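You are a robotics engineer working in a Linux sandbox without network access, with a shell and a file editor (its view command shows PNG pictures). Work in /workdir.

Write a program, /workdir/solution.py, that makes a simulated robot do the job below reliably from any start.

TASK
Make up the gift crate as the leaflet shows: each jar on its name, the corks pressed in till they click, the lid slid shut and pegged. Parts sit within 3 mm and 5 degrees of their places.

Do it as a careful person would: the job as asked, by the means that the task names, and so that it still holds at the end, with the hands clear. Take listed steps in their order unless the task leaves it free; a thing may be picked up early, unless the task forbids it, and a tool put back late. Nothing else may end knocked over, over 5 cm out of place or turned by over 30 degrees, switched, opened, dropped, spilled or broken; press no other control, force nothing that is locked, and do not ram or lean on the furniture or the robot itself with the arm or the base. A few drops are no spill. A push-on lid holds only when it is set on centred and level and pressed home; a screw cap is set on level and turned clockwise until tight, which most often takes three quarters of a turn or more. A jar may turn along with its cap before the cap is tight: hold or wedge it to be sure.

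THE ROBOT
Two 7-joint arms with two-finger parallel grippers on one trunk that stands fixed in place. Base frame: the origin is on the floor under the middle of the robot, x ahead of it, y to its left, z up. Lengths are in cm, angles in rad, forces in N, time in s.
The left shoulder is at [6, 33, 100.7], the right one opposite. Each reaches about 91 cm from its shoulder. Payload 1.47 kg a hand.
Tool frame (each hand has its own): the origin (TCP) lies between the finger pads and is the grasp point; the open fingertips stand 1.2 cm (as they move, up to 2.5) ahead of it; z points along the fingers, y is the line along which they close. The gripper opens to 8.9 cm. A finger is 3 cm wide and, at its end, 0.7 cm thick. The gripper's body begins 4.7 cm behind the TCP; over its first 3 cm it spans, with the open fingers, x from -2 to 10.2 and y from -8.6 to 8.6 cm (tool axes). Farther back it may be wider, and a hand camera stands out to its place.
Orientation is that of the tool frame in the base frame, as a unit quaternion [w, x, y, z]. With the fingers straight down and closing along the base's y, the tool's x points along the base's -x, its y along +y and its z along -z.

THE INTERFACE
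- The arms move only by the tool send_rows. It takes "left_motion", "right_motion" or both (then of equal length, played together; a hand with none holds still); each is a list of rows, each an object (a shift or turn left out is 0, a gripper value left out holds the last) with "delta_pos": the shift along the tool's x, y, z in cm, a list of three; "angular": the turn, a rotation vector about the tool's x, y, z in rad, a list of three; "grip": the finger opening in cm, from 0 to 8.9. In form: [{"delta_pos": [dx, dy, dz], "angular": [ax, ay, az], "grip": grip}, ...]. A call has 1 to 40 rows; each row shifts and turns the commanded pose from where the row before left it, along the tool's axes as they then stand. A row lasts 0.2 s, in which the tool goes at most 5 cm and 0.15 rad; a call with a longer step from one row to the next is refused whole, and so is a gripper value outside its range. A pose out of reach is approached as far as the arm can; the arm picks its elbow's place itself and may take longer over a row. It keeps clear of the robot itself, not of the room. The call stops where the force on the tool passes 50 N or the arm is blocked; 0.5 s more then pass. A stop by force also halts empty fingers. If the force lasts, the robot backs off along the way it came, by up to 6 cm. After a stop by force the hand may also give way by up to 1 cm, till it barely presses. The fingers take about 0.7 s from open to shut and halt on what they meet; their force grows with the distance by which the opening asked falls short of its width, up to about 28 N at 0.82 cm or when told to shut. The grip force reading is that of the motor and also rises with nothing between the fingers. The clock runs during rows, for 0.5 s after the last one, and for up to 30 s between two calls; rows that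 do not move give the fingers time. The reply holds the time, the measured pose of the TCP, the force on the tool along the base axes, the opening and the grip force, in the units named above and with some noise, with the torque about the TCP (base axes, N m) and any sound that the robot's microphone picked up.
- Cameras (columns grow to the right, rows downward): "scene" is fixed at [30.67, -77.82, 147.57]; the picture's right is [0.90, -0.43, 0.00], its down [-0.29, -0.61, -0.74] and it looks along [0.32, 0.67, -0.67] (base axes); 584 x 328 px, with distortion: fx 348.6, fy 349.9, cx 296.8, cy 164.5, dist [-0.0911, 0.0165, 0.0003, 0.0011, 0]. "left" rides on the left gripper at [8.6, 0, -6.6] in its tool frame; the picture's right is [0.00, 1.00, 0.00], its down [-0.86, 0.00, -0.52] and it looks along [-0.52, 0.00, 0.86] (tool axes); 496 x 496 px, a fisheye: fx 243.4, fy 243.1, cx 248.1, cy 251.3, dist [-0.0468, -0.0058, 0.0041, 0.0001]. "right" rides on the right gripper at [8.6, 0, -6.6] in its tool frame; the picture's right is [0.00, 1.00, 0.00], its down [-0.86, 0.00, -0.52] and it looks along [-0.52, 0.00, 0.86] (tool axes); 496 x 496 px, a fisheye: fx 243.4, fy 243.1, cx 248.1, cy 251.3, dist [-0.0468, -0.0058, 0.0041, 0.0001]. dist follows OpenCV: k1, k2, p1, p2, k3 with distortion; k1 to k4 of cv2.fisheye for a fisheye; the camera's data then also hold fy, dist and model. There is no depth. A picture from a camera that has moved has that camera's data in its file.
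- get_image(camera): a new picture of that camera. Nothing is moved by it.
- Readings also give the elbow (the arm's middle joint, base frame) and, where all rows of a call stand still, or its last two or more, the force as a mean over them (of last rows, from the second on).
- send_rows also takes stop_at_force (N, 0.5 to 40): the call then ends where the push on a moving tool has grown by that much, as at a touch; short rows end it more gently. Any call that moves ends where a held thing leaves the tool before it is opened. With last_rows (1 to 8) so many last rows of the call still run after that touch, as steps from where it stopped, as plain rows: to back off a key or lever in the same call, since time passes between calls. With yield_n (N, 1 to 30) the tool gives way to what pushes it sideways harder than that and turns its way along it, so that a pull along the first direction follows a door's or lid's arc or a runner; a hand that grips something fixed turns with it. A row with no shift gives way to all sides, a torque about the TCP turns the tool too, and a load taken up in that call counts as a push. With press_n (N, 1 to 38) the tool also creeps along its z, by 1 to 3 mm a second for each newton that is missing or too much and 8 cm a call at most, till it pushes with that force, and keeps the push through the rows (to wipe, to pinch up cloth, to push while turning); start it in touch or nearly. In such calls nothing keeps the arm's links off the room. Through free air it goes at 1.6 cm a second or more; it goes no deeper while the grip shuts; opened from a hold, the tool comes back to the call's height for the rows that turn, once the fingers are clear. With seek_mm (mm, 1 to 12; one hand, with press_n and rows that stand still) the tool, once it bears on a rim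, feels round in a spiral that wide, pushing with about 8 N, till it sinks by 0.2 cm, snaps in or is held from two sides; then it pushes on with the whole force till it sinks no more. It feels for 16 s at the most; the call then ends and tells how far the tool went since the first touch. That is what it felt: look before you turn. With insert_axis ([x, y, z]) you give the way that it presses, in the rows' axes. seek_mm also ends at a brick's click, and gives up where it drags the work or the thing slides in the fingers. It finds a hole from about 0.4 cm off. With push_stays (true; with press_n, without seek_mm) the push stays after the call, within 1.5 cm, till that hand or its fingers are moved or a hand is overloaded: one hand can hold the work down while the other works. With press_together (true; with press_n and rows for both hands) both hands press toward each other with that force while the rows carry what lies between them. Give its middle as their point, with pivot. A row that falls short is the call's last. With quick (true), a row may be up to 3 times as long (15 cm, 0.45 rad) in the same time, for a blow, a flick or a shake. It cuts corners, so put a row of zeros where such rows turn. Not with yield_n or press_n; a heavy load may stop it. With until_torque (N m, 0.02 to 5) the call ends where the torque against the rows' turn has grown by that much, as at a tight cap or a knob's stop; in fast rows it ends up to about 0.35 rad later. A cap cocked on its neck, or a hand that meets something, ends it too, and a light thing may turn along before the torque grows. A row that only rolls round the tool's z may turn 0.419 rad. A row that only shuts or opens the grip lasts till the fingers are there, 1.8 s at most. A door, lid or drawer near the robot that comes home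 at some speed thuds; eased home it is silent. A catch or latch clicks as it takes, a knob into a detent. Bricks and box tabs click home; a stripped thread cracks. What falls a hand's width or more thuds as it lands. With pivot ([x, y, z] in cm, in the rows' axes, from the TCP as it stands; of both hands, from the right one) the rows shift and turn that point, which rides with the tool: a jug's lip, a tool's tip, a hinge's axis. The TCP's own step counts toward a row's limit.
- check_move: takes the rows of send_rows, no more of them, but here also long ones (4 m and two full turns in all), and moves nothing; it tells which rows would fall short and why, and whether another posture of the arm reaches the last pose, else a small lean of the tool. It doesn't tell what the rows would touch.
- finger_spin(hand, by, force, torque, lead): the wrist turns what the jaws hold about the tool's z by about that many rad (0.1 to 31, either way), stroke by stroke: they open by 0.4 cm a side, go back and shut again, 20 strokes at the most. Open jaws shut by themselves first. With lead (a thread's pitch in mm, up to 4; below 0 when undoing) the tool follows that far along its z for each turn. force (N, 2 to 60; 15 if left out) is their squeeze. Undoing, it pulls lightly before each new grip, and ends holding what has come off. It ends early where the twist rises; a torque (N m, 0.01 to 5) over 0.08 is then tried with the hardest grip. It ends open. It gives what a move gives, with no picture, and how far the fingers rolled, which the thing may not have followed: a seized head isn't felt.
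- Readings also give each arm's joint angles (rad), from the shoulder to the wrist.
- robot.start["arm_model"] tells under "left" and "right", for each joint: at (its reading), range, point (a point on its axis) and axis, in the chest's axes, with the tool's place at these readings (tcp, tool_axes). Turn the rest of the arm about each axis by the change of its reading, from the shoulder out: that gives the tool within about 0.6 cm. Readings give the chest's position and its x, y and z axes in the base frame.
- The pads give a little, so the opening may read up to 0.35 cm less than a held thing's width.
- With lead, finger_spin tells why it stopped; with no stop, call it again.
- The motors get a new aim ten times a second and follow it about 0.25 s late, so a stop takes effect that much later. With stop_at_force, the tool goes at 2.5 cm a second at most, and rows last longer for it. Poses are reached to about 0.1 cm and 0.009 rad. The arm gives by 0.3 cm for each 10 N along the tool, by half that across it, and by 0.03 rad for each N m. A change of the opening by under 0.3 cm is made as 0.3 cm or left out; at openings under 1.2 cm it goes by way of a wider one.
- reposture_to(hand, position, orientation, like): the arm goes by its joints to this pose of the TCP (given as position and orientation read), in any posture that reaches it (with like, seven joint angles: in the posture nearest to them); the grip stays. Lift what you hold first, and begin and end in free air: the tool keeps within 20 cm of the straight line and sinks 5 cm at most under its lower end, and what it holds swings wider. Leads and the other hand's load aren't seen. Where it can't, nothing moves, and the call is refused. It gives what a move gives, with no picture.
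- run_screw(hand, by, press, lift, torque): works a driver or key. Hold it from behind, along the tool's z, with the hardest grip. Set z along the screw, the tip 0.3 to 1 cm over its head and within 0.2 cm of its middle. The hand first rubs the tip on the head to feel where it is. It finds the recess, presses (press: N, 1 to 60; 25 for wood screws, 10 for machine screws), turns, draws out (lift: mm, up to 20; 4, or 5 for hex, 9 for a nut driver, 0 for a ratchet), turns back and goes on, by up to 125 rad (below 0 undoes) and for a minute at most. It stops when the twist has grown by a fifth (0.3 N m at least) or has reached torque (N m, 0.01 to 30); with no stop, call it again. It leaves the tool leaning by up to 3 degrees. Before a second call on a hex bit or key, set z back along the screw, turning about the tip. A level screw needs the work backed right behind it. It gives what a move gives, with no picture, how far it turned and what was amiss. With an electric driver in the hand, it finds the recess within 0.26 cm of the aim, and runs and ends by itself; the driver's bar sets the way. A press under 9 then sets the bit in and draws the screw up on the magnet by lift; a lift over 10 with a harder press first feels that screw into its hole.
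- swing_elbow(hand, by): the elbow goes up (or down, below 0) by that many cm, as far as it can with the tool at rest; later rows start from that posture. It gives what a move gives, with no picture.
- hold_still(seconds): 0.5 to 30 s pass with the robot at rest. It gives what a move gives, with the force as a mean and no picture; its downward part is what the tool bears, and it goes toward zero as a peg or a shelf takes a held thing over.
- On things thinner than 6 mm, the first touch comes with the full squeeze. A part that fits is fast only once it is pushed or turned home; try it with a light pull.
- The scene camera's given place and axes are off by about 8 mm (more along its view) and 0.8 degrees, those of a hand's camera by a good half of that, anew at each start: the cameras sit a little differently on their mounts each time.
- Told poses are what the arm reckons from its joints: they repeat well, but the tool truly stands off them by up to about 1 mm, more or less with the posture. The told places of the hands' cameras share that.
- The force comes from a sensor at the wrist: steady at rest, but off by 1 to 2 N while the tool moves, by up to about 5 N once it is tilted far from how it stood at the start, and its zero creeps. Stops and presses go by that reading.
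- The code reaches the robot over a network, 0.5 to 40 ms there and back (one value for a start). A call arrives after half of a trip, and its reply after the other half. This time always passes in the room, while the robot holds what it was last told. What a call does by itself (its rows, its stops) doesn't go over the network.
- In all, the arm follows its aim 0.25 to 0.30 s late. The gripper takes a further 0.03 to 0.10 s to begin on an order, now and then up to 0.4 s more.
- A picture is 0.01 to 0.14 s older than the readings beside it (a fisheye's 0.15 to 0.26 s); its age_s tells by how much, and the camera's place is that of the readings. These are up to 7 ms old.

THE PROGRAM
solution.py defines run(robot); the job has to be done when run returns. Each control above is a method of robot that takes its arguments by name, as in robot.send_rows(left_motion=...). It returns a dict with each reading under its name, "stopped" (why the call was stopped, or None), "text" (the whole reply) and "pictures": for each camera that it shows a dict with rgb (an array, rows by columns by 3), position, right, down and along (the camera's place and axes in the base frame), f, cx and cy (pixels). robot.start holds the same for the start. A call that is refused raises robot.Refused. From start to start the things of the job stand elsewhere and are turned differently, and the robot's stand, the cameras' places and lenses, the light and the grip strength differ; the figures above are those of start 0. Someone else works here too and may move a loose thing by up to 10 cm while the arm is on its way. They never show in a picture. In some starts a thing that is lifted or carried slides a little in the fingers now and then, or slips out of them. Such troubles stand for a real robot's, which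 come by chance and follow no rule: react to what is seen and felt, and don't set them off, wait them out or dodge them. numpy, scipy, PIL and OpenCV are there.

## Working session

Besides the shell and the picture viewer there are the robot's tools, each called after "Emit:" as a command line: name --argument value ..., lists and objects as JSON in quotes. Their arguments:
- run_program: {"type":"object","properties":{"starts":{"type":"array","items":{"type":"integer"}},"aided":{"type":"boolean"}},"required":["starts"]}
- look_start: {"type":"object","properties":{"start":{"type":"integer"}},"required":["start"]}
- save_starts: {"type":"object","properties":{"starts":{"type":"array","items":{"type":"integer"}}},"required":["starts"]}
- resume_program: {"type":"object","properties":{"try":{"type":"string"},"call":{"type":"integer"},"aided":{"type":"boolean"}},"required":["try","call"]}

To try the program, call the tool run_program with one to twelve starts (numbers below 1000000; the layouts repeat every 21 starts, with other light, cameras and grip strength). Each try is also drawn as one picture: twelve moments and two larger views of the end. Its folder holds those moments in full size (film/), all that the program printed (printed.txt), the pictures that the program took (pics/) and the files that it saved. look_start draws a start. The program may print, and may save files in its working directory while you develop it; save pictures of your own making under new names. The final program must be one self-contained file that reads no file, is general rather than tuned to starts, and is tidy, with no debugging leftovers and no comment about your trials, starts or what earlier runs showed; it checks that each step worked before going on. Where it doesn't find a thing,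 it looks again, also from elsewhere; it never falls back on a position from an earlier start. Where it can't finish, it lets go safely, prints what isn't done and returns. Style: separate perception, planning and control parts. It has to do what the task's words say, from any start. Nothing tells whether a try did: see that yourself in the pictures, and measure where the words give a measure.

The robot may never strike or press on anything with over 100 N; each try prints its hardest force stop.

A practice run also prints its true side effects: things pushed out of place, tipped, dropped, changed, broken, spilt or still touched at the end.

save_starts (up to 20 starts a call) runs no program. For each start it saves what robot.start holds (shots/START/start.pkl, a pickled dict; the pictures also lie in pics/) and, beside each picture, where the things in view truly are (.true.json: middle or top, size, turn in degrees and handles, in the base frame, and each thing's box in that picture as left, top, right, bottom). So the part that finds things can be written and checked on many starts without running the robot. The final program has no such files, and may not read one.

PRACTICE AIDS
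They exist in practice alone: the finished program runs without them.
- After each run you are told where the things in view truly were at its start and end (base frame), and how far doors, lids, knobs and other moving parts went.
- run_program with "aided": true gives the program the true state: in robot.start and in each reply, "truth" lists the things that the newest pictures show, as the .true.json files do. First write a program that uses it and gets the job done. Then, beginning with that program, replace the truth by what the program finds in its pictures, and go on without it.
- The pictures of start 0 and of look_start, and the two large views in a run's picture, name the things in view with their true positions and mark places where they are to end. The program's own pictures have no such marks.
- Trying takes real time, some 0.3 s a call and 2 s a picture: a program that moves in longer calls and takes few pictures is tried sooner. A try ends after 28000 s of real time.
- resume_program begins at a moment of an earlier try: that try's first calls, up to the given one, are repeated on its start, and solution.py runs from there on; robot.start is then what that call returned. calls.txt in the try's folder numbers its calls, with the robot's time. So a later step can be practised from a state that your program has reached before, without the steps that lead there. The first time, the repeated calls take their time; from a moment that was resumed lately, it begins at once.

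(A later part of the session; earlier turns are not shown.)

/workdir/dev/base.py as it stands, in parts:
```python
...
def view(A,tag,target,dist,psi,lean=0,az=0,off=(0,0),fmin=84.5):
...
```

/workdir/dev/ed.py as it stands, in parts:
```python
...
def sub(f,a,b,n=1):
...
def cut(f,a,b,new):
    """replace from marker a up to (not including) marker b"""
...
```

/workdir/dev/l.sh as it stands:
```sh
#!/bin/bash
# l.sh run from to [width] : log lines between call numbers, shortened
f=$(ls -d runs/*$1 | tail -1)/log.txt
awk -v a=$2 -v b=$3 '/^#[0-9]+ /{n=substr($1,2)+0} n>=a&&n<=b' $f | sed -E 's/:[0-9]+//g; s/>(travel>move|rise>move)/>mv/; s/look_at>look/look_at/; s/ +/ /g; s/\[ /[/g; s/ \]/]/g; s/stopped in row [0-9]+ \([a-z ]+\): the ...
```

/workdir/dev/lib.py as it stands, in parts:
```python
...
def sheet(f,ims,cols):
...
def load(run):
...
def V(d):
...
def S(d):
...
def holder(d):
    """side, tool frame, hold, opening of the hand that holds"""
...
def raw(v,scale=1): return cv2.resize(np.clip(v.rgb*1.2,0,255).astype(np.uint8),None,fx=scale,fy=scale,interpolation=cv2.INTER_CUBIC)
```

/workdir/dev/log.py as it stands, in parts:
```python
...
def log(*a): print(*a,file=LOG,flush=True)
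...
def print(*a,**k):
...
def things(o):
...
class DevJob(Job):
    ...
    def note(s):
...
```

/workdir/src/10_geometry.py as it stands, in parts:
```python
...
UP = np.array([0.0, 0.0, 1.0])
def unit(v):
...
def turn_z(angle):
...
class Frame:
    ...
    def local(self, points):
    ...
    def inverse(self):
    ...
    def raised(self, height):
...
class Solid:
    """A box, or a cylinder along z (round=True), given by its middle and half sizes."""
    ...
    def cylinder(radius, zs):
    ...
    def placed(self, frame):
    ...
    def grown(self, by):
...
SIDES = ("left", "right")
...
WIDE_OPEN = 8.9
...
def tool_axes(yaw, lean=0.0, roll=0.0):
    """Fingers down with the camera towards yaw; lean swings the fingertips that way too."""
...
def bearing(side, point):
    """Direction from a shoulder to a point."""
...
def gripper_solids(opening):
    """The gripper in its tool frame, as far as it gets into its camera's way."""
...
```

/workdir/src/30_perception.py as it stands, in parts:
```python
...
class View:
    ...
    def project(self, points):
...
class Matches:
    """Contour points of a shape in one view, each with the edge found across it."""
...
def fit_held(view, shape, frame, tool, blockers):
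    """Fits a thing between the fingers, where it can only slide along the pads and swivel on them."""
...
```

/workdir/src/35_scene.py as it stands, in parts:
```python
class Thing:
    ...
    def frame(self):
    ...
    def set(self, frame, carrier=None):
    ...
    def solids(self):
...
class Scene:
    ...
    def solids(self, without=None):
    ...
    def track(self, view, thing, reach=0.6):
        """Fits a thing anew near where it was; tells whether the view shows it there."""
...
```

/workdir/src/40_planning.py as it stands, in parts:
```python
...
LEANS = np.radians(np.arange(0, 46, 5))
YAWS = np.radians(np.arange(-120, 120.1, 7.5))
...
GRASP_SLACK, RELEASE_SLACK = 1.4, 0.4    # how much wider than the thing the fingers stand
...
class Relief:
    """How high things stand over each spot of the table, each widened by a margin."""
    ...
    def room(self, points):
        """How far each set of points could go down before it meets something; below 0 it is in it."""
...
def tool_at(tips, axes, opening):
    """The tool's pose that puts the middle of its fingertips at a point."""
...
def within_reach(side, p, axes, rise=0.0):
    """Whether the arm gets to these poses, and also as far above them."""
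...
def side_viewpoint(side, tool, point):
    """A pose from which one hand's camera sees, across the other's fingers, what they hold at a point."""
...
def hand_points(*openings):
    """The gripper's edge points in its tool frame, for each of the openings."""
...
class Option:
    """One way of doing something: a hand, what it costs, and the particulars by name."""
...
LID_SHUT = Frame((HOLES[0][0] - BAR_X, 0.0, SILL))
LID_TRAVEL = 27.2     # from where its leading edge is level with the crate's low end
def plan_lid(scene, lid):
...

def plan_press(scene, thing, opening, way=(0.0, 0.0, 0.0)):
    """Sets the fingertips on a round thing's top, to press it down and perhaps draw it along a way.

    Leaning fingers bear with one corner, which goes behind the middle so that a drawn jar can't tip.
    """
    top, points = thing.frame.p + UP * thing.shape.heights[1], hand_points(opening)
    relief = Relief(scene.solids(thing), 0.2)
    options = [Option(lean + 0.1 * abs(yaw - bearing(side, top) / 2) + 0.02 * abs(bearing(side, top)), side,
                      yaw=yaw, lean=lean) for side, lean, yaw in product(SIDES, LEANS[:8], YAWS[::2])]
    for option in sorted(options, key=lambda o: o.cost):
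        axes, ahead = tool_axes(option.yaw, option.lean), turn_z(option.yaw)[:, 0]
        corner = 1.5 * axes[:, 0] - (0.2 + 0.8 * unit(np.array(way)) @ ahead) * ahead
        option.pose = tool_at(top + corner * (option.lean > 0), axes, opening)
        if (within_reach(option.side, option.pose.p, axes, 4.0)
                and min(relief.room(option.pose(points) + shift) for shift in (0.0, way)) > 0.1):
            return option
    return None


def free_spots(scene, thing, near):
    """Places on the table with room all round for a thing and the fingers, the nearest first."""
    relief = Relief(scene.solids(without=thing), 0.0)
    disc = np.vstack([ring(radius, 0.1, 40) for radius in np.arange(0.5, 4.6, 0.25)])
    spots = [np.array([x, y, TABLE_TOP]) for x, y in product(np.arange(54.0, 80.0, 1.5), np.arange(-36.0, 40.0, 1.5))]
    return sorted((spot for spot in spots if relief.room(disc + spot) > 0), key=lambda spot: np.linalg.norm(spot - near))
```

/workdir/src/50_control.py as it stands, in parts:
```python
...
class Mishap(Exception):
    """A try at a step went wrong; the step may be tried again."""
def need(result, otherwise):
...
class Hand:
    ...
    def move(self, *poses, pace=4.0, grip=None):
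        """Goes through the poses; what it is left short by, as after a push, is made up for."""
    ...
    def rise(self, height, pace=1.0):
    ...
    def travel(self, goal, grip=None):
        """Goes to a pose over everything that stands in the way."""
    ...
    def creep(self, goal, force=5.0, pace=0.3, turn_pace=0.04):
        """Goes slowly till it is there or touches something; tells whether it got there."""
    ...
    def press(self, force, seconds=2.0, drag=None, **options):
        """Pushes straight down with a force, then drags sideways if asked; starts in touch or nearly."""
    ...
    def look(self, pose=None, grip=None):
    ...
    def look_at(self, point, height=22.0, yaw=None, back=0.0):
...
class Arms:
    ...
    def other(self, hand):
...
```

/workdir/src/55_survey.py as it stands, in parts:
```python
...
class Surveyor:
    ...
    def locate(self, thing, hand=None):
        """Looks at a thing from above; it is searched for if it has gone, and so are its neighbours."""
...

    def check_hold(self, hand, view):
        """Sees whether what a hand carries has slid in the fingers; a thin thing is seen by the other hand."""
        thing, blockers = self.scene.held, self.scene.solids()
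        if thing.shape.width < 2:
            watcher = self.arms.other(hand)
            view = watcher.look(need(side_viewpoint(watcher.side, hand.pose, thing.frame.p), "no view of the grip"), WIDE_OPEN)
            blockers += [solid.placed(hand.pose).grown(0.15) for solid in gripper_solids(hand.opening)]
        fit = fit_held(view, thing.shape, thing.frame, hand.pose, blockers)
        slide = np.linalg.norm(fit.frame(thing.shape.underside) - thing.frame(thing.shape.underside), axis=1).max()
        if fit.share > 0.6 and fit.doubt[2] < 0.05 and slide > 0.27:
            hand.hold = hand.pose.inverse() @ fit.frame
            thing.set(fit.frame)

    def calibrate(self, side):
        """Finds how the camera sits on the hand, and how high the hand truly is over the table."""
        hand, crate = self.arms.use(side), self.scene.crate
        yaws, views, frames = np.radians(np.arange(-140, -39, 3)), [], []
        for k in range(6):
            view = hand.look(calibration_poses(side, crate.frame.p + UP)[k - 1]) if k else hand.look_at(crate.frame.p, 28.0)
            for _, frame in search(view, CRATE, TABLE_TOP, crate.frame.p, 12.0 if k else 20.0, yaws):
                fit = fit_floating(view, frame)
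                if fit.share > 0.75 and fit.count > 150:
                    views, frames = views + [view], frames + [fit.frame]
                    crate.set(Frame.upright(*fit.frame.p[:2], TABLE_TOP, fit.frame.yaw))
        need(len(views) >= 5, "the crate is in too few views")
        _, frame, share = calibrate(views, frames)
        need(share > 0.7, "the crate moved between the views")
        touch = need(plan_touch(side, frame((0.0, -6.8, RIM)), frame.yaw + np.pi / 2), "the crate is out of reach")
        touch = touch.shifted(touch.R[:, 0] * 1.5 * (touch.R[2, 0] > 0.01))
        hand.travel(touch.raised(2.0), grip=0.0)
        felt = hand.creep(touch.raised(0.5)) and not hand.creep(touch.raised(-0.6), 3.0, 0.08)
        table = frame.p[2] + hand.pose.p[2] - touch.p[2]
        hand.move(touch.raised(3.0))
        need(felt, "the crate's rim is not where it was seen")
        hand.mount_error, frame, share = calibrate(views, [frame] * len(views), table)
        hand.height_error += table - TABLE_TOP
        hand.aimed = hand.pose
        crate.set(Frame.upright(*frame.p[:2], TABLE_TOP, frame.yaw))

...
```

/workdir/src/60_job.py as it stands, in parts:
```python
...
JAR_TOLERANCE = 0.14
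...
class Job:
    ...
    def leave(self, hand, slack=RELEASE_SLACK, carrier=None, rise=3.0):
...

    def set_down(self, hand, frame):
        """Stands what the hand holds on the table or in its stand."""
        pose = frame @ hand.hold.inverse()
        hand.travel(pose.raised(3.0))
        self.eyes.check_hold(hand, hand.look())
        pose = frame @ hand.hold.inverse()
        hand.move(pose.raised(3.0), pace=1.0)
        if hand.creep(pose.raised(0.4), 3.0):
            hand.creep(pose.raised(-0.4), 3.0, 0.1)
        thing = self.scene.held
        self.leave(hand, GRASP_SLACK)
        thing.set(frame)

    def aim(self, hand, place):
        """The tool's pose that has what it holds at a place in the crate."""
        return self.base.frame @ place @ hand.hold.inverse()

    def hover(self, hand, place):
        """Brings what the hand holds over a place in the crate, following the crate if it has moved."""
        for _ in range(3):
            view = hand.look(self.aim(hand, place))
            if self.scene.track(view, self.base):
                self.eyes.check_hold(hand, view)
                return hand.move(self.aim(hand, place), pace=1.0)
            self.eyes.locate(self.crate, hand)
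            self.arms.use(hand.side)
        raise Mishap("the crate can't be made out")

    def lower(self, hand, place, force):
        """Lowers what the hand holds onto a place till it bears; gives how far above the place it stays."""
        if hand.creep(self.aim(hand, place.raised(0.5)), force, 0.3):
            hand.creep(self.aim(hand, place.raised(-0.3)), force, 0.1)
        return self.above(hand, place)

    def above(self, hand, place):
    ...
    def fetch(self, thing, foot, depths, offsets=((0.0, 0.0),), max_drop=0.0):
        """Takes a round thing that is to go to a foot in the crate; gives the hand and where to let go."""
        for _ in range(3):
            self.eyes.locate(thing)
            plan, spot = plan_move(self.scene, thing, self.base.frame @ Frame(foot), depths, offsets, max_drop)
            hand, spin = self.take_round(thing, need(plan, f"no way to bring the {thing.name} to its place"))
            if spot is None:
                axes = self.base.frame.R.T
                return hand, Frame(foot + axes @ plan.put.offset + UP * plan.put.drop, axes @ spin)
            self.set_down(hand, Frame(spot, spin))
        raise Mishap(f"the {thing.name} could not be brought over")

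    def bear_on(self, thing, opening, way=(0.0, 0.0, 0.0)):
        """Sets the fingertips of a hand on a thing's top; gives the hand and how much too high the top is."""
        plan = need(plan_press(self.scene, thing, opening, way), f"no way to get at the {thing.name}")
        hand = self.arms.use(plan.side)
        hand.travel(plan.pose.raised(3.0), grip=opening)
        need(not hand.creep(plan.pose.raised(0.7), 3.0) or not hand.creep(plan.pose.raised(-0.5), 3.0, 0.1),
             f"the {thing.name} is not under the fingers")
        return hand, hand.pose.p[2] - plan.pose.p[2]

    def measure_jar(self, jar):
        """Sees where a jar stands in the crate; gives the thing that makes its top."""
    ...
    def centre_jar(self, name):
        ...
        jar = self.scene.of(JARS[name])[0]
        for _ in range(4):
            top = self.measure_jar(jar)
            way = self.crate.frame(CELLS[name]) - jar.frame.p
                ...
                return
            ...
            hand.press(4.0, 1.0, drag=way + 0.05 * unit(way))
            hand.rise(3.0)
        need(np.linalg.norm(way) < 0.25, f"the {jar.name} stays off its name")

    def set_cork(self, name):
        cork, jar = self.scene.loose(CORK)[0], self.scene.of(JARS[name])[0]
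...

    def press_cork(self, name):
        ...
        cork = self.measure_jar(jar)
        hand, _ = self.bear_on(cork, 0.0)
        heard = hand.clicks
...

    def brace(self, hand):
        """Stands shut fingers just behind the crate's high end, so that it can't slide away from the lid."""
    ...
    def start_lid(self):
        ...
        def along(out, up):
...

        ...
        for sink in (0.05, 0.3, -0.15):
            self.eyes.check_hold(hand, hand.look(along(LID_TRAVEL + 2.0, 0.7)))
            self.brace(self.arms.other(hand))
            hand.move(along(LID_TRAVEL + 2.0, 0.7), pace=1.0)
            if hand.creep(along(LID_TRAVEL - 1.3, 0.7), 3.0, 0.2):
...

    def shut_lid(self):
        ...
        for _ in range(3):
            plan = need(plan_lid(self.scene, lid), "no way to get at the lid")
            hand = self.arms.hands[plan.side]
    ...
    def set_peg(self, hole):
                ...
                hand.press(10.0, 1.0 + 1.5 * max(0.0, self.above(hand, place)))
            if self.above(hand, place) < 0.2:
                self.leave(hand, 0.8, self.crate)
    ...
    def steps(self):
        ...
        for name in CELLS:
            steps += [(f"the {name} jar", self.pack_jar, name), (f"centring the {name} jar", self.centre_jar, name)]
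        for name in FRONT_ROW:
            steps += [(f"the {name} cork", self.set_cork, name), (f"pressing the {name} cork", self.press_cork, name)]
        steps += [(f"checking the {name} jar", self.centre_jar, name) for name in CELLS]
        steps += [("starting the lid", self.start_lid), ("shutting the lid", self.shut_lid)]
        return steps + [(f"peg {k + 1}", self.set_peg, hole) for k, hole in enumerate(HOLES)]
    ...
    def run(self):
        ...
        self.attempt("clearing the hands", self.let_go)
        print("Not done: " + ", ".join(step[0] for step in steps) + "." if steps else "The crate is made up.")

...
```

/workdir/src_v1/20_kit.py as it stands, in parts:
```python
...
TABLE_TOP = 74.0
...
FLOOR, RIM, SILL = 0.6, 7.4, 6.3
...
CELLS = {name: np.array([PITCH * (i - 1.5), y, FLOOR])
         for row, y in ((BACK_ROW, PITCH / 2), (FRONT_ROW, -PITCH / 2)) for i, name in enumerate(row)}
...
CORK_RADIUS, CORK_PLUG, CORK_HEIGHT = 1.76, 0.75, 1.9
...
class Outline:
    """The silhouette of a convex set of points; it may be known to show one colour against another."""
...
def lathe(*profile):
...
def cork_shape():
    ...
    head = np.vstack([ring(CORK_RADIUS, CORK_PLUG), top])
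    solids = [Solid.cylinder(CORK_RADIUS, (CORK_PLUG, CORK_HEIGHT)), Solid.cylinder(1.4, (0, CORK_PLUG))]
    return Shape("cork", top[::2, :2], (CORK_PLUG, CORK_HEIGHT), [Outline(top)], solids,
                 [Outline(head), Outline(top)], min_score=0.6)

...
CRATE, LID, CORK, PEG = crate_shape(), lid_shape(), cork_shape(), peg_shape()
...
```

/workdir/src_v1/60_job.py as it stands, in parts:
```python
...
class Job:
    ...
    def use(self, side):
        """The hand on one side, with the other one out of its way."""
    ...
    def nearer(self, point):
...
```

```bash
cd /workdir && grep -E "STEP.*(centring|checking)|plan_press|centre_jar.*press|fit [a-z]+2 " runs/016_start4/log.txt | awk '/STEP 11/{p=1} p' | sed -E 's/:[0-9]+//g; s/ +/ /g; s/\[ /[/g; s/ \]/]/g' | grep -A8 -B1 "plan_press.*array" | cut -c1-150 | head -70; dev/l.sh 016_start4 574 605
```

```text
 fit olive2 [75.36 -1.17 74.6] y-90.8 t0.0 moved [-0.02 0.02 0.] n47 sh0.94 dbt0.03 olive jar err [-0.04 -0.07]
 plan_press right c0.3 ln15 y15 (array([0.14, -0.04, 0.]),) 0.0s
#198 388s r centre_jar>press p[75.43 -1.14 82.72] a[15. 15. 0.] F[-1.9 -0.3 4.] w2.35 g0.0 
 fit olive2 [75.51 -1.11 74.6] y-90.8 t0.0 moved [0.03 0.02 0.] n42 sh0.84 dbt0.03 olive jar err [-0.09 -0.11]
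 fit pepper2 [74.86 22.23 74.] y0.0 t0.0 moved [0.03 -0.01 0.] n50 sh1.00 dbt0.02 pepper jar err [0.06 -0.07]
 fit pepper2 [74.85 22.25 74.] y0.0 t0.0 moved [0.03 -0.01 0.] n49 sh0.98 dbt0.01 pepper jar err [0.05 -0.05]
 fit pepper2 [75.42 -7.61 82.06] y-8.1 t0.3 moved [0.01 -0. -0.05] n102 sh0.86 dbt0.04 pepper jar err [0.01 0.]
STEP 15 centring the pepper jar after call 219
 fit pepper2 [75.47 -7.47 74.6] y-90.4 t0.0 moved [-0.01 -0.01 0.] n50 sh1.00 dbt0.02 pepper jar err [-0.03 0.03]
 fit honey2 [80.37 14.75 74.] y0.0 t0.0 moved [0.02 -0.02 0.] n50 sh1.00 dbt0.02 honey jar err [-0.03 -0.05]
--
 fit chilli2 [69.1 -1.32 74.6] y-90.8 t0.0 moved [0. -0.02 0.] n75 sh0.88 dbt0.01 chilli jar err [0. -0.12]
 plan_press right c0.1 ln5 y15 (array([0.05, 0.14, 0.]),) 0.0s
#286 567s r centre_jar>press p[69.79 -1.04 81.42] a[15. 5. 0.] F[-1.1 -1.4 3.9] w2.43 g0.3 
 fit chilli2 [69.18 -1.17 74.6] y-90.8 t0.0 moved [0.02 0.02 0.] n80 sh0.94 dbt0.01 chilli jar err [-0.02 -0.07]
 fit juniper2 [66.66 21.33 74.] y0.0 t0.0 moved [0.01 0.03 0.] n78 sh0.92 dbt0.02 juniper jar err [0.06 -0.07]
 fit juniper2 [66.64 21.32 74.] y0.0 t0.0 moved [0.02 0.04 0.] n64 sh0.75 dbt0.02 juniper jar err [0.04 -0.08]
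 fit juniper2 [55.51 -1.46 76.93] y-7.4 t0.2 moved [0.02 -0.01 0.06] n127 sh0.85 dbt0.04 juniper jar err [-0. -0.06]
 fit juniper2 [55.48 -1.43 74.] y-7.5 t0.0 moved [0.02 0.04 0.] n73 sh0.86 dbt0.02 juniper jar err [-0.02 0.07]
 fit juniper2 [55.48 -1.44 74.] y0.0 t0.0 moved [-0.03 -0.05 0.] n62 sh0.73 dbt0.02 juniper jar err [-0.02 0.06]
 fit juniper2 [68.81 -7.63 82.36] y-8.5 t1.4 moved [-0.24 -0.03 -0.12] n106 sh0.78 dbt0.05 juniper jar err [-0.24 -0.01]
--
 fit juniper2 [69.33 -7.43 74.6] y-90.5 t0.0 moved [0.03 -0.01 0.] n76 sh0.89 dbt0.02 juniper jar err [-0.07 -0.03]
 plan_press right c0.0 ln0 y15 (array([-0.26, -0.01, 0.]),) 0.0s
#330 656s r centre_jar>press p[69.25 -7.43 81.32] a[15. 0. 0.] F[1. 0.3 4.5] w2.35 g0.1 
 fit juniper2 [69.21 -7.44 74.6] y-90.5 t0.0 moved [0.02 -0.03 0.] n78 sh0.92 dbt0.02 juniper jar err [-0.09 0.06]
 plan_press right c0.0 ln0 y15 (array([-0.16, 0. , 0.]),) 0.0s
#339 675s r centre_jar>press p[69.11 -7.42 81.32] a[15. 0. 0.] F[0.8 0.4 4.7] w2.43 g0.3 
 fit juniper2 [69.13 -7.42 74.6] y-90.5 t0.0 moved [-0.03 -0.03 0.] n74 sh0.87 dbt0.02 juniper jar err [-0.07 0.08]
 fit saffron2 [73.33 13.59 74.] y0.0 t0.0 moved [0.02 -0.01 0.] n84 sh0.99 dbt0.02 saffron jar err [0.03 -0.01]
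 fit saffron2 [73.35 13.58 74.] y0.0 t0.0 moved [-0.01 -0.04 0.] n74 sh0.87 dbt0.01 saffron jar err [0.05 -0.02]
 fit saffron2 [55.57 -1.54 76.97] y37.8 t0.2 moved [0. -0. 0.02] n142 sh0.92 dbt0.03 saffron jar err [0.06 -0.03]
 fit saffron2 [55.52 -1.48 74.] y37.5 t0.0 moved [-0.01 -0.01 0.] n80 sh0.94 dbt0.02 saffron jar err [0.02 0.02]
 fit saffron2 [55.49 -1.51 74.] y0.0 t0.0 moved [-0.06 -0.05 0.] n70 sh0.82 dbt0.02 saffron jar err [-0.01 -0.01]
 fit saffron2 [69.05 -13.65 82.52] y29.5 t0.1 moved [0.05 0.05 0.08] n115 sh0.82 dbt0.04 saffron jar err [0.05 0.04]
--
 fit cork2 [69.14 -13.7 78.05] y-90.5 t0.0 moved [-0.01 -0.03 0.] n48 sh0.96 dbt0.02 
 plan_press right c0.0 ln0 y15 (array([-0.1 , -0.12, 0.]),) 0.0s
#511 1017s r centre_jar>press p[69.17 -13.71 82.54] a[15. 0. 0.] F[0.8 1.3 3.8] w2.43 g0.2 
 fit cork2 [69.15 -13.7 78.05] y-90.5 t0.0 moved [-0.02 -0.03 0.] n48 sh0.96 dbt0.02 
 plan_press right c0.0 ln0 y15 (array([-0.1 , -0.11, 0.]),) 0.0s
#520 1034s r centre_jar>press p[69.14 -13.69 82.54] a[15. 1. -0.] F[0.6 1.6 4.2] w2.35 g0.4 
 fit cork2 [69.12 -13.7 78.05] y-90.5 t0.0 moved [-0.02 -0.04 0.] n48 sh0.96 dbt0.02 
#574 1143s r fetch>take_round>mv p[61.19 -48.16 81.94] a[-8 5 -0] F[0.1 0.2 0.1] w1.57 g25.7 
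#575 1148s r hover>look>mv p[75.93 -17.75 89.61] a[7 5 0] F[0.1 0.2 -0.2] w1.57 g26.2 
#576 PIC 124 r hover>look held peg off [0.13 -0.11 -0.15] tilt 3
 fit wood15 [72.31 -4.97 80.3] y-90.7 t0.0 moved [-0.03 -0.02 0] n201 sh0.96 dbt0.01 sliding lid err [-0.09 0.03]
#577 1152s l check_hold>look>mv p[74.48 0.39 86.74] a[-85 52 -0] F[2.2 -0.4 0.8] w8.83 g0.0 
#578 PIC 125 l hover>check_hold>look held peg off [0.04 -0.1 -0.15] tilt 3
 fit pepper1 [76.29 -17.68 83.44] y14.5 t3.0 moved [0.07 0.01 -0.06] n53 sh1.00 dbt0.12 lid peg err [-0.03 0.1]
#579 1154s r hover>move p[75.93 -17.74 89.62] a[7 5 0] F[0 0.1 -0.4] w1.57 g25.8 
#580 1158s r lower>creep p[75.92 -17.78 85.79] a[7 5 0] F[0.2 0.3 -0.2] w1.57 g26.2 
#581 1160s r lower>creep p[75.92 -17.77 85.48] a[7 5 0] F[-0.1 0.3 0.4] w1.57 g25.8 TOUCH
#582 1162s r set_peg>press p[76.04 -17.77 85.45] a[7 5 -0] F[-3.6 -1.4 10.6] w1.57 g25.4 
#583 1165s r set_peg>mv p[75.99 -17.74 88.67] a[7 5 -0] F[0 0 -0.3] w1.57 g26.1 
#584 1167s r set_peg>mv p[76.04 -17.75 89.52] a[7 5 -0] F[0 0.4 0] w1.57 g25.8 
#585 1168s r hover>look>mv p[75.98 -17.84 89.52] a[7 5 -0] F[0.2 0.4 0] w1.57 g26.1 
#586 PIC 126 r hover>look held peg off [-0.02 -0.08 -0.16] tilt 1
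 fit wood15 [72.31 -4.97 80.3] y-90.6 t0.0 moved [0 0 0] n188 sh0.97 dbt0.01 sliding lid err [-0.09 0.03]
#587 1169s l check_hold>look>mv p[74.56 0.33 86.64] a[-85 51 0] F[1.9 -0.5 1] w8.83 g0.1 
#588 PIC 127 l hover>check_hold>look held peg off [-0.02 -0.08 -0.16] tilt 1
 fit pepper1 [76.19 -17.82 83.36] y14.5 t1.0 moved [-0.03 0 -0.05] n52 sh1.00 dbt0.10 lid peg err [-0.05 0.08]
#589 1170s r hover>move p[75.9 -17.76 89.53] a[7 5 0] F[0.1 0.1 0.1] w1.57 g26.0 
#590 1174s r lower>creep p[75.95 -17.85 85.75] a[7 5 0] F[0.4 -0.2 -0.3] w1.57 g25.9 
#591 1176s r lower>creep p[75.97 -17.84 85.44] a[7 5 0] F[-0.2 0 0.6] w1.57 g25.9 TOUCH
#592 1178s r set_peg>press p[76.05 -17.77 85.44] a[7 5 0] F[-2.7 -0.6 10] w1.57 g26.3 
#593 1181s r set_peg>mv p[75.99 -17.77 88.62] a[7 5 -0] F[-0.1 0.2 -0.2] w1.57 g26.2 
#594 1183s r set_peg>mv p[76.07 -17.77 89.5] a[7 5 0] F[0.2 0 -0.4] w1.57 g26.1 
#595 1184s r hover>look>mv p[75.94 -17.79 89.53] a[7 5 0] F[0.2 0.2 0] w1.57 g25.8 
#596 PIC 128 r hover>look held peg off [0.05 -0.07 -0.07] tilt 1
 fit wood15 [72.33 -4.96 80.3] y-90.7 t0.0 moved [0.03 0.01 0] n201 sh0.96 dbt0.01 sliding lid err [-0.07 0.04]
#597 1186s l check_hold>look>mv p[74.48 0.39 86.63] a[-85 51 0] F[2.3 -0.5 0.8] w8.83 g0.1 
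#598 PIC 129 l hover>check_hold>look held peg off [0.05 -0.07 -0.17] tilt 1
 fit pepper1 [76.13 -17.72 83.33] y14.4 t1.0 moved [-0.01 0 -0.09] n54 sh1.00 dbt0.12 lid peg err [-0.1 0.06]
#599 1187s r hover>move p[75.94 -17.79 89.52] a[7 5 0] F[0 0.2 -0.1] w1.57 g26.0 
#600 1191s r lower>creep p[75.97 -17.79 85.75] a[7 5 0] F[0 0.3 -0.4] w1.57 g25.5 
#601 1193s r lower>creep p[75.99 -17.8 85.45] a[7 5 0] F[0 0.3 0.4] w1.57 g25.2 TOUCH
#602 1195s r set_peg>press p[76.1 -17.8 85.43] a[7 6 0] F[-2.1 -0.3 10.1] w1.57 g25.7 
#603 1196s r leave>grip p[76.07 -17.81 85.44] a[7 6 0] F[0.2 0.3 -0.2] w2.32 g0.1 
#604 1198s r leave>mv p[76.06 -17.82 87.54] a[7 5 0] F[0.1 0 0] w2.32 g0.1 
#605 1199s r leave>mv p[76.04 -17.81 88.43] a[7 6 0] F[0.1 0.5 0] w2.32 g0.0 
STEP 45 peg 2 after call 605
```

```bash
cd /workdir && cat > /tmp/t.py <<'EOF'
exec(open('/workdir/dev/lib.py').read())
def drawc(view,shape,frames,scale,crop,blockers=()):
    im=raw(view,scale)
    for fr,col in zip(frames,((0,255,0),(255,0,255))):
        m=Matches(view,shape,fr,2,blockers,shape.silhouette); uv=(view.project(fr(m.points))+0.5)*scale-0.5
        for p in uv: cv2.circle(im,tuple(np.round(p*8).astype(int)),8,col,-1,cv2.LINE_AA,3)
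    c=np.round((view.project(frames[0]([0,0,shape.heights[1]/2]))+.5)*scale).astype(int); r=crop
    return np.pad(im,((r,r),(r,r),(0,0)))[max(c[1],0):max(c[1],0)+2*r,max(c[0],0):max(c[0],0)+2*r]
ims=[]
for run,n,s in (('016_start6',52,3),('016_start4',24,1.3),('016_start4',29,2),('016_start4',125,4)):
    d=load(run)[n]; sc=S(d); v=V(d); k,tool,hold,op=holder(d)
    bl=sc.solids()+([] if k==d['side'] else [q.placed(tool).grown(0.15) for q in gripper_solids(op)])
    f=fit_held(v,sc.held.shape,sc.held.frame,tool,bl)
    ims.append(drawc(v,sc.held.shape,[sc.held.frame,f.frame],s,250,bl))
sheet('v/a.png',ims,2)
EOF
rm -f v/a.png; python3 /tmp/t.py
```

```text
(no output)
```

View /workdir/v/a.png

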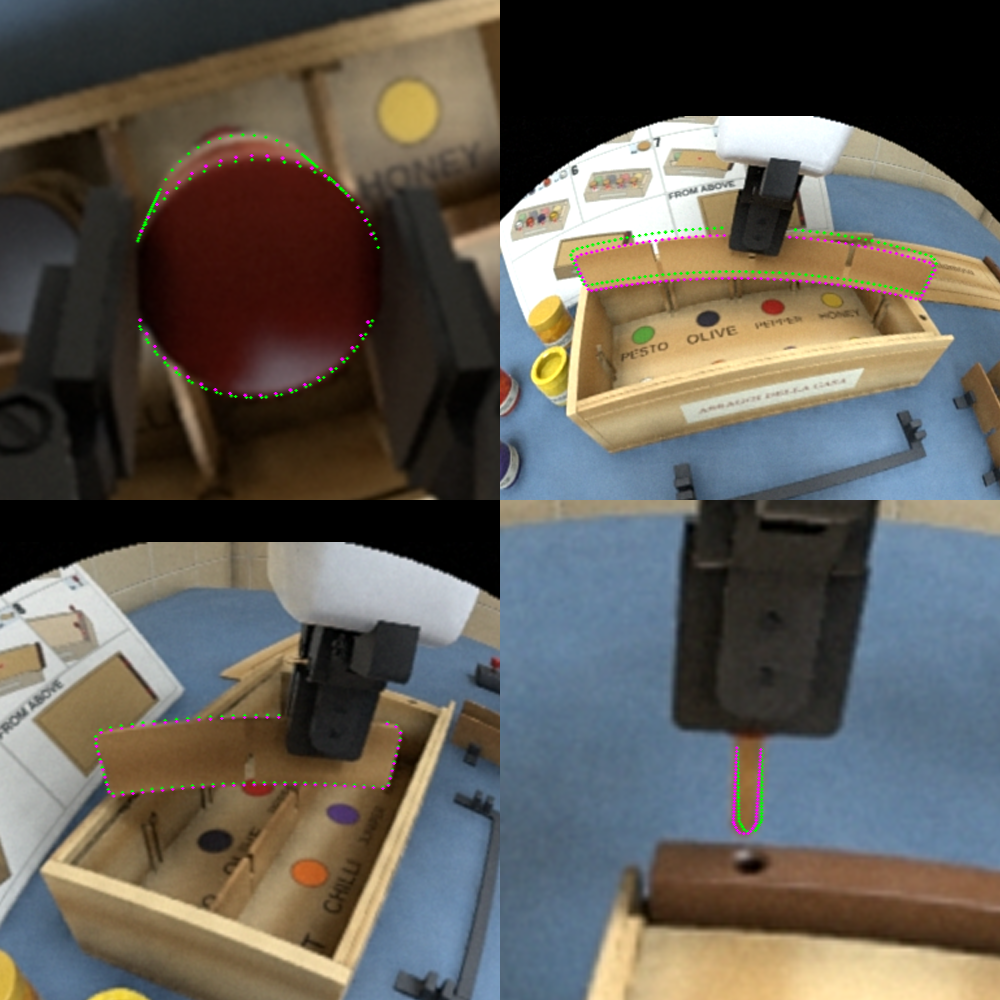

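```bash
cd /workdir && dev/l.sh 016_start4 532 567 150; grep -E "set_cork.*lower|press_cork.*(press|creep)" runs/016_start4/log.txt | head -14 | sed -E 's/:[0-9]+//g; s/ +/ /g; s/\[ /[/g; s/ \]/]/g; s/stopped in row.*pose no[a-z ]*/TOUCH/' | cut -c1-150
```

```text
#532 1051s r take>move p[79.58 -51.65 79.87] a[-5 15 -0] F[0.3 0 -0.2] w3.35 g0.0 
#533 1054s r take>creep p[79.6 -51.62 77.45] a[-5 15 -0] F[0.1 0.1 -0.5] w3.35 g0.2 
#534 1055s r take>grip p[79.6 -51.62 77.46] a[-5 15 -0] F[0.6 0.1 -0.3] w1.59 g26.0 
#535 1057s r start_lid>mv p[79.58 -51.6 79.48] a[-5 15 -0] F[0.2 0.3 -1.1] w1.59 g25.6 
#536 1061s r look>mv p[71.4 -47.03 84.45] a[0 15 0] F[0 0.2 -1] w1.59 g25.8 
#537 PIC 116 r start_lid>look held lid off [0 -0.03 0.79] tilt 0
 fit wood15 [72.07 -34.27 81.02] y-90.3 t0.2 moved [-0.06 0 0.13] n174 sh0.88 dbt0.02 sliding lid err [-0.03 0.03]
#538 1065s l look_at>mv p[65.17 -2.49 90.14] a[-15 10 -0] F[0.9 -0.6 1.3] w8.88 g0.2 
#539 PIC 117 l brace>look_at held lid off [0 -0.03 0.79] tilt 0
 fit wood16 [72.35 -4.37 74] y-90.8 t0.0 moved [0.01 -0.11 0] n379 sh1.00 dbt0.01 gift crate err [-0.06 -0.07]
#540 1067s l brace>mv p[72.49 10.8 86.22] a[-1 0 -0] F[0.4 -0.8 1.2] w0.0 g21.3 
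#541 1071s l brace>creep p[72.46 10.82 81.17] a[-1 0 -0] F[0.9 -0.6 1.2] w0.0 g20.5 
#542 1072s r start_lid>move p[71.19 -47.15 84.41] a[-1 15 -0] F[0.4 0.2 -1.3] w1.59 g25.9 
#543 1076s r start_lid>creep p[71.21 -43.87 84.47] a[-1 15 -0] F[0 0.2 -1.1] w1.59 g26.2 
#544 1079s r start_lid>creep p[71.24 -43.91 83.74] a[-1 15 0] F[0.1 -0.1 0] w1.59 g25.6 
#545 1084s r start_lid>creep p[71.26 -41.11 83.65] a[-1 15 0] F[0.4 0.2 -0.9] w1.59 g25.3 
#546 1089s r start_lid>creep p[71.35 -36.1 83.69] a[-1 15 0] F[0.2 0.3 -0.7] w1.59 g25.6 
#547 1090s r leave>grip p[71.35 -36.11 83.69] a[-1 15 0] F[0.2 0 -0.3] w2.75 g0.0 
#548 1092s r leave>mv p[71.34 -36.11 86.67] a[-1 15 0] F[0.3 0.3 -0.2] w2.75 g0.0 
STEP 43 shutting the lid after call 548
 plan_rigid right c0.0 [12.76 0 3.08] [90 0 0] to [72.34 -5.21 80.5] 0.0s
#549 1094s r look_at>mv p[64.61 -31.25 92.32] a[1 10 0] F[0.2 0.2 0] w8.88 g0.1 
#550 PIC 118 r shut_lid>look_at 
 fit wood15 [72.12 -23.33 80.3] y-90.8 t0.0 moved [0.03 0.08 0] n314 sh0.97 dbt0.01 sliding lid err [0.02 0.07]
#551 1096s l look_at>mv p[72.46 10.83 85.28] a[-1 0 -0] F[0.8 -0.3 0.8] w0.0 g21.1 
#552 1098s l look_at>mv p[65.2 -2.55 90.12] a[-15 10 0] F[1.3 -0.6 0.9] w8.88 g0.2 
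#553 PIC 119 l brace>look_at 
 fit wood16 [72.3 -4.45 74] y-90.8 t0.0 moved [-0.05 -0.08 0] n292 sh1.00 dbt0.02 gift crate err [-0.11 -0.15]
#554 1100s l brace>mv p[72.48 10.74 86.22] a[-1 0 -0] F[0.9 -0.8 1.5] w0.0 g21.4 
#555 1104s l brace>creep p[72.52 10.74 81.21] a[-1 0 -0] F[0.7 -0.6 1.3] w0.0 g21.1 
#556 1106s r shut_lid>mv p[71.85 -36.18 86.62] a[-1 0 -0] F[-0.1 0.3 -0.1] w3.35 g0.1 
#557 1109s r shut_lid>creep p[71.88 -36.14 83.64] a[-1 0 0] F[-0.1 0 -0.3] w3.35 g0.1 
#558 1117s r shut_lid>creep p[72.15 -16.96 83.65] a[-1 0 -0] F[0.1 -0.5 -0.2] w3.4 g0.1 
#559 1118s r shut_lid>creep p[72.21 -16.65 83.65] a[-1 0 -0] F[-0.2 -3.3 -0.5] w3.43 g2.1 
#560 1120s r shut_lid>move p[72.13 -17.08 83.62] a[-1 0 -0] F[0.1 0.1 -0.1] w3.35 g0.0 
#561 1122s r shut_lid>mv p[72.14 -17.11 86.64] a[-1 0 -0] F[0.1 0.1 -0.3] w3.35 g0.1 
#562 1126s l use>park>mv p[58.06 41.94 96.1] a[0 6 0] F[0.8 -0.6 1.2] w0.0 g20.5 
#563 1128s r look_at>mv p[65.09 -5.89 88.08] a[12 10 -0] F[0.1 0.3 0] w8.83 g0.0 
#564 PIC 120 r locate>look_at 
 fit wood16 [72.34 -4.19 74] y-90.5 t0.0 moved [0.04 0.26 0] n282 sh1.00 dbt0.02 gift crate err [-0.07 0.01]
 plan_rigid right c0.0 [12.76 0 3.08] [90 0 0] to [72.33 -5.03 80.5] 0.0s
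#565 1130s r look_at>mv p[65.02 -13.85 92.34] a[9 10 0] F[0.1 0.2 -0.1] w8.83 g0.0 
#566 PIC 121 r shut_lid>look_at 
 fit wood15 [72.34 -4.95 80.3] y-90.6 t0.0 moved [0.01 0.08 0] n234 sh0.96 dbt0.01 sliding lid err [-0.06 0.05]
STEP 44 peg 1 after call 566
#567 1133s r look_at>mv p[54.17 -47.14 88.44] a[-8 10 -0] F[0.4 0.2 0.1] w8.83 g0.1 
#394 781s l set_cork>lower>creep p[69.66 4.84 82.1] a[-39. 0. 0.] F[1. -0.4 1.2] w3.51 g25.9 
#395 784s l set_cork>lower>creep p[69.7 4.82 81.58] a[-39. 0. 0.] F[1.2 -0.3 3.5] w3.51 g25.7 
#402 796s l press_cork>bear_on>creep p[69.06 5.21 83.3] a[-15. -0. 0.] F[0.8 -0.9 1.] w0.0 g21.5 
#403 799s l press_cork>bear_on>creep p[69.06 5.18 82.58] a[-15. -0. 0.] F[0.9 -0.3 1.5] w0.0 g21.3 TOUCH's line, as far along as the tool got 
#404 802s l press_cork>press p[69.28 5.13 82.43] a[-15. 0. 0.] F[-4.3 1.7 20.6] w0.0 g20.3 heard: snap
#419 828s l set_cork>lower>creep p[68.88 -1.14 82.] a[-16. 5. 0.] F[1.2 -0.3 0.8] w3.56 g25.5 
#420 831s l set_cork>lower>creep p[68.96 -1.12 81.44] a[-16. 5. 0.] F[1.3 -0.4 3.2] w3.56 g26.0 
#428 848s r press_cork>bear_on>creep p[70.25 -1. 83.41] a[15. 5. -0.] F[0.2 0.7 -0.3] w0.0 g20.6 
#429 850s r press_cork>bear_on>creep p[70.28 -0.96 82.71] a[15. 5. 0.] F[0.2 0.4 0.4] w0.0 g20.2 TOUCH's line, as far along as the tool got 
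#430 853s r press_cork>press p[70.42 -0.86 82.54] a[15. 5. 0.] F[-4.9 -1.9 19.4] w0.0 g20.3 heard: snap
#448 890s r set_cork>lower>creep p[69.19 -7.41 82.24] a[14. -0. 0.] F[-0.2 0.4 -0.3] w3.51 g26.5 
#449 893s r set_cork>lower>creep p[69.22 -7.4 81.75] a[15. 0. -0.] F[-0.2 0.3 3.8] w3.51 g26.0 
#457 906s r press_cork>bear_on>creep p[69.15 -7.4 83.27] a[15. -0. 0.] F[0.2 0.3 -0.4] w0.0 g20.7 
#458 909s r press_cork>bear_on>creep p[69.19 -7.4 82.61] a[15. -0. 0.] F[0.1 0.2 0.2] w0.0 g20.4 TOUCH's line, as far along as the tool got 
```

```bash
cd /workdir && cat > /tmp/e.py <<'EOF'
exec(open('dev/ed.py').read())
J='60_job.py'
cut('55_survey.py','    def check_hold(','    def calibrate(','''    def check_hold(self, hand):
        """Sees whether what a hand carries has slid in its fingers; only the lid shows well to its own camera."""
        thing, blockers = self.scene.held, self.scene.solids()
        if thing.shape is LID:
            view = hand.look()
        else:
            watcher = self.arms.other(hand)
            pose = side_viewpoint(watcher.side, hand.pose, thing.frame.p)
            if not pose:
                return
            view = watcher.look(pose, WIDE_OPEN)
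            blockers += [solid.placed(hand.pose).grown(0.15) for solid in gripper_solids(hand.opening)]
        fit = fit_held(view, thing.shape, thing.frame, hand.pose, blockers)
        slide = np.linalg.norm(fit.frame(thing.shape.underside) - thing.frame(thing.shape.underside), axis=1).max()
        if fit.share > 0.6 and fit.doubt[2] < 0.05 and slide > 0.25:
            hand.hold = hand.pose.inverse() @ fit.frame
            thing.set(fit.frame)

''')
sub('20_kit.py','[Outline(head), Outline(top)], min_score=0.6)','[Outline(head), Outline(top), Outline(plug)], min_score=0.6)')
sub('20_kit.py','''    solids = [Solid.cylinder(CORK_RADIUS, (CORK_PLUG''','''    plug = lathe((1.35, 0.0), (1.42, CORK_PLUG))
    solids = [Solid.cylinder(CORK_RADIUS, (CORK_PLUG''')
cut(J,'    def set_down(','    def aim(','''    def set_down(self, hand, frame):
        """Stands what the hand holds on the table or in its stand."""
        thing = self.scene.held
        hand.travel(frame.raised(3.0) @ hand.hold.inverse())
        if thing.shape.stand:
            self.eyes.check_hold(hand)
        pose = frame @ hand.hold.inverse()
        hand.move(pose.raised(3.0), pace=1.0)
        if hand.creep(pose.raised(0.4), 3.0):
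            hand.creep(pose.raised(-0.4), 3.0, 0.1)
        self.leave(hand, GRASP_SLACK)
        thing.set(frame)

''')
cut(J,'    def hover(','    def lower(','''    def hover(self, hand, place, check_hold=True):
        """Brings what the hand holds over a place in the crate, following the crate if it has moved."""
        for _ in range(3):
            if self.scene.track(hand.look(self.aim(hand, place)), self.base):
                if check_hold:
                    self.eyes.check_hold(hand)
                return hand.move(self.aim(hand, place), pace=1.0)
            self.eyes.locate(self.crate, hand)
            self.arms.use(hand.side)
        raise Mishap("the crate can't be made out")

''')
sub(J,'''        for _ in range(3):
            self.hover(hand, place.raised(RIM + 0.7 - FLOOR))''','''        for failed in (False, True, True):
            self.hover(hand, place.raised(RIM + 0.9 - FLOOR), failed)''')
sub(J,'''        for _ in range(3):
            self.hover(hand, place.raised(3.8))''','''        for failed in (False, True, True):
            self.hover(hand, place.raised(4.2), failed)''')
cut(J,'''        for _ in range(4):
            top = self.measure_jar(jar)''','    def set_cork(','''        drag = way = np.zeros(3)
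        for count in range(5):
            top = self.measure_jar(jar)
            lag, way = drag - way, self.crate.frame(CELLS[name]) - jar.frame.p
            if np.linalg.norm(way) < JAR_TOLERANCE * (1 + 0.15 * count):
                return
            drag = way + (np.clip(lag + 0.7 * way, -0.3, 0.3) if count else 0.1 * unit(way))
            hand, _ = self.bear_on(top, 2.4, drag)
            hand.press(4.0, 1.0, drag)
            hand.rise(3.0)
        raise Mishap(f"the {jar.name} stays off its name")

''')
sub(J,'hand, _ = self.bear_on(top, 2.4, drag)','hand = self.bear_on(top, 2.4, drag)')
sub(J,'hand, _ = self.bear_on(cork, 0.0)','hand = self.bear_on(cork, 0.0)')
sub(J,"gives the hand and how much too high the top is","gives the hand")
sub(J,"        return hand, hand.pose.p[2] - plan.pose.p[2]\n","        return hand\n")
sub(J,'''            self.eyes.check_hold(hand, hand.look(along(LID_TRAVEL + 2.0, 0.7)))
''','''            hand.travel(along(LID_TRAVEL + 2.0, 0.7))
            self.eyes.check_hold(hand)
''')
cut(J,'''            plan = need(plan_lid(self.scene, lid), "no way to get at the lid")''','''            self.brace(self.arms.other(hand))
            start, end''','''            view = self.arms.hands["right"].look_at(lid.frame((2.0, 0, 0)), 20.0)
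            if not self.scene.track(view, self.crate):
                self.eyes.locate(self.crate)
                continue
            need(self.scene.track(view, lid), "the lid is not in its grooves")
            out = lid.local.p[0] - LID_SHUT.p[0]
            if out < 0.15:
                self.base = lid
                return
            plan = need(plan_lid(self.scene, lid), "no way to get at the lid")
            hand = self.arms.hands[plan.side]
''')
sub(J,'''            hand.rise(3.0)
            self.eyes.locate(self.crate, hand)
        raise Mishap("the lid does not shut")''','''            hand.rise(3.0)
            self.arms.use(hand.side)
        raise Mishap("the lid does not shut")''')
sub(J,"if self.above(hand, place) < 0.2:","if self.above(hand, place) < 0.45:")
sub(J,'''            steps += [(f"the {name} jar", self.pack_jar, name), (f"centring the {name} jar", self.centre_jar, name)]''','''            steps += [(f"the {name} jar", step, name) for step in (self.pack_jar, self.centre_jar)]''')
sub(J,'''[(f"the {name} cork", self.set_cork, name), (f"pressing the {name} cork", self.press_cork, name)]''','''[(f"the {name} jar's cork", step, name) for step in (self.set_cork, self.press_cork)]''')
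sub(J,'''(f"checking the {name} jar", self.centre_jar, name)''','''("the last check of the jars", self.centre_jar, name)''')
sub(J,'''[("starting the lid", self.start_lid), ("shutting the lid", self.shut_lid)]''','''[("the lid", self.start_lid), ("the lid", self.shut_lid)]''')
sub(J,'''        print("Not done: " + ", ".join(step[0] for step in steps) + "." if steps else "The crate is made up.")''','''        undone = ", ".join(dict.fromkeys(what for what, *_ in steps))
        print(f"Not done: {undone}." if steps else "The crate is made up.")''')
cut('40_planning.py','def plan_press(','def free_spots(','''def plan_press(scene, thing, opening, way):
    """Sets the fingertips on a round thing's top, to press it down and perhaps draw it along a way.

    Leaning fingers bear with their rear corner, which goes as near the middle as the walls allow.
    """
    top, points = thing.frame.p + UP * thing.shape.heights[1], hand_points(opening)
    relief = Relief(scene.solids(thing), 0.2)
    options = [Option(lean + 0.3 * behind + 0.1 * abs(yaw - bearing(side, top) / 2) + 0.02 * abs(bearing(side, top)),
                      side, yaw=yaw, lean=lean, behind=behind)
               for side, lean, yaw, behind in product(SIDES, LEANS[:8], YAWS[::2], (0.2, 0.6, 1.0))]
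    for option in sorted(options, key=lambda o: o.cost):
        axes = tool_axes(option.yaw, option.lean)
        corner = 1.5 * axes[:, 0] - option.behind * turn_z(option.yaw)[:, 0]
        option.pose = tool_at(top + corner * (option.lean > 0), axes, opening)
        if (within_reach(option.side, option.pose.p, axes, 4.0)
                and min(relief.room(option.pose(points) + shift) for shift in (0.0, way)) > 0.1):
            return option
    return None


''')
sub(J,"def bear_on(self, thing, opening, way=(0.0, 0.0, 0.0)):","def bear_on(self, thing, opening, way=0.0):")
EOF
python3 /tmp/e.py && cat > dev/skip.py <<'EOF'
# statistics: after a drop take some pictures and go on without the thing
_attempt=DevJob.attempt
def attempt(s,what,step,*a):
    def guarded(*a):
        try: return step(*a)
        except IndexError: return
        except Mishap as m:
            if 'slipped' not in str(m): raise
            t=[t for t in s.scene.things if t.lost][0]; print('DROP',what,m,'call',NCALL[0],t.frame.p)
            s.note(); h=s.arms.nearer(t.frame.p); p=np.r_[t.frame.p[:2],TABLE_TOP]
            for hh,yaw,back in ((26,None,0),(20,0.7,8),(20,-0.7,8)): h.look_at(p,hh,yaw,back)
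            for q in TRUTH[0] or []:
                if t.name in q['name']: log('TRUTH',q)
            s.scene.things.remove(t)
    if step==s.let_go: return _attempt(s,what,step,*a)
    return _attempt(s,what,guarded,*a)
DevJob.attempt=attempt
EOF
dev/b.sh log skip
```

```text
(no output)
```

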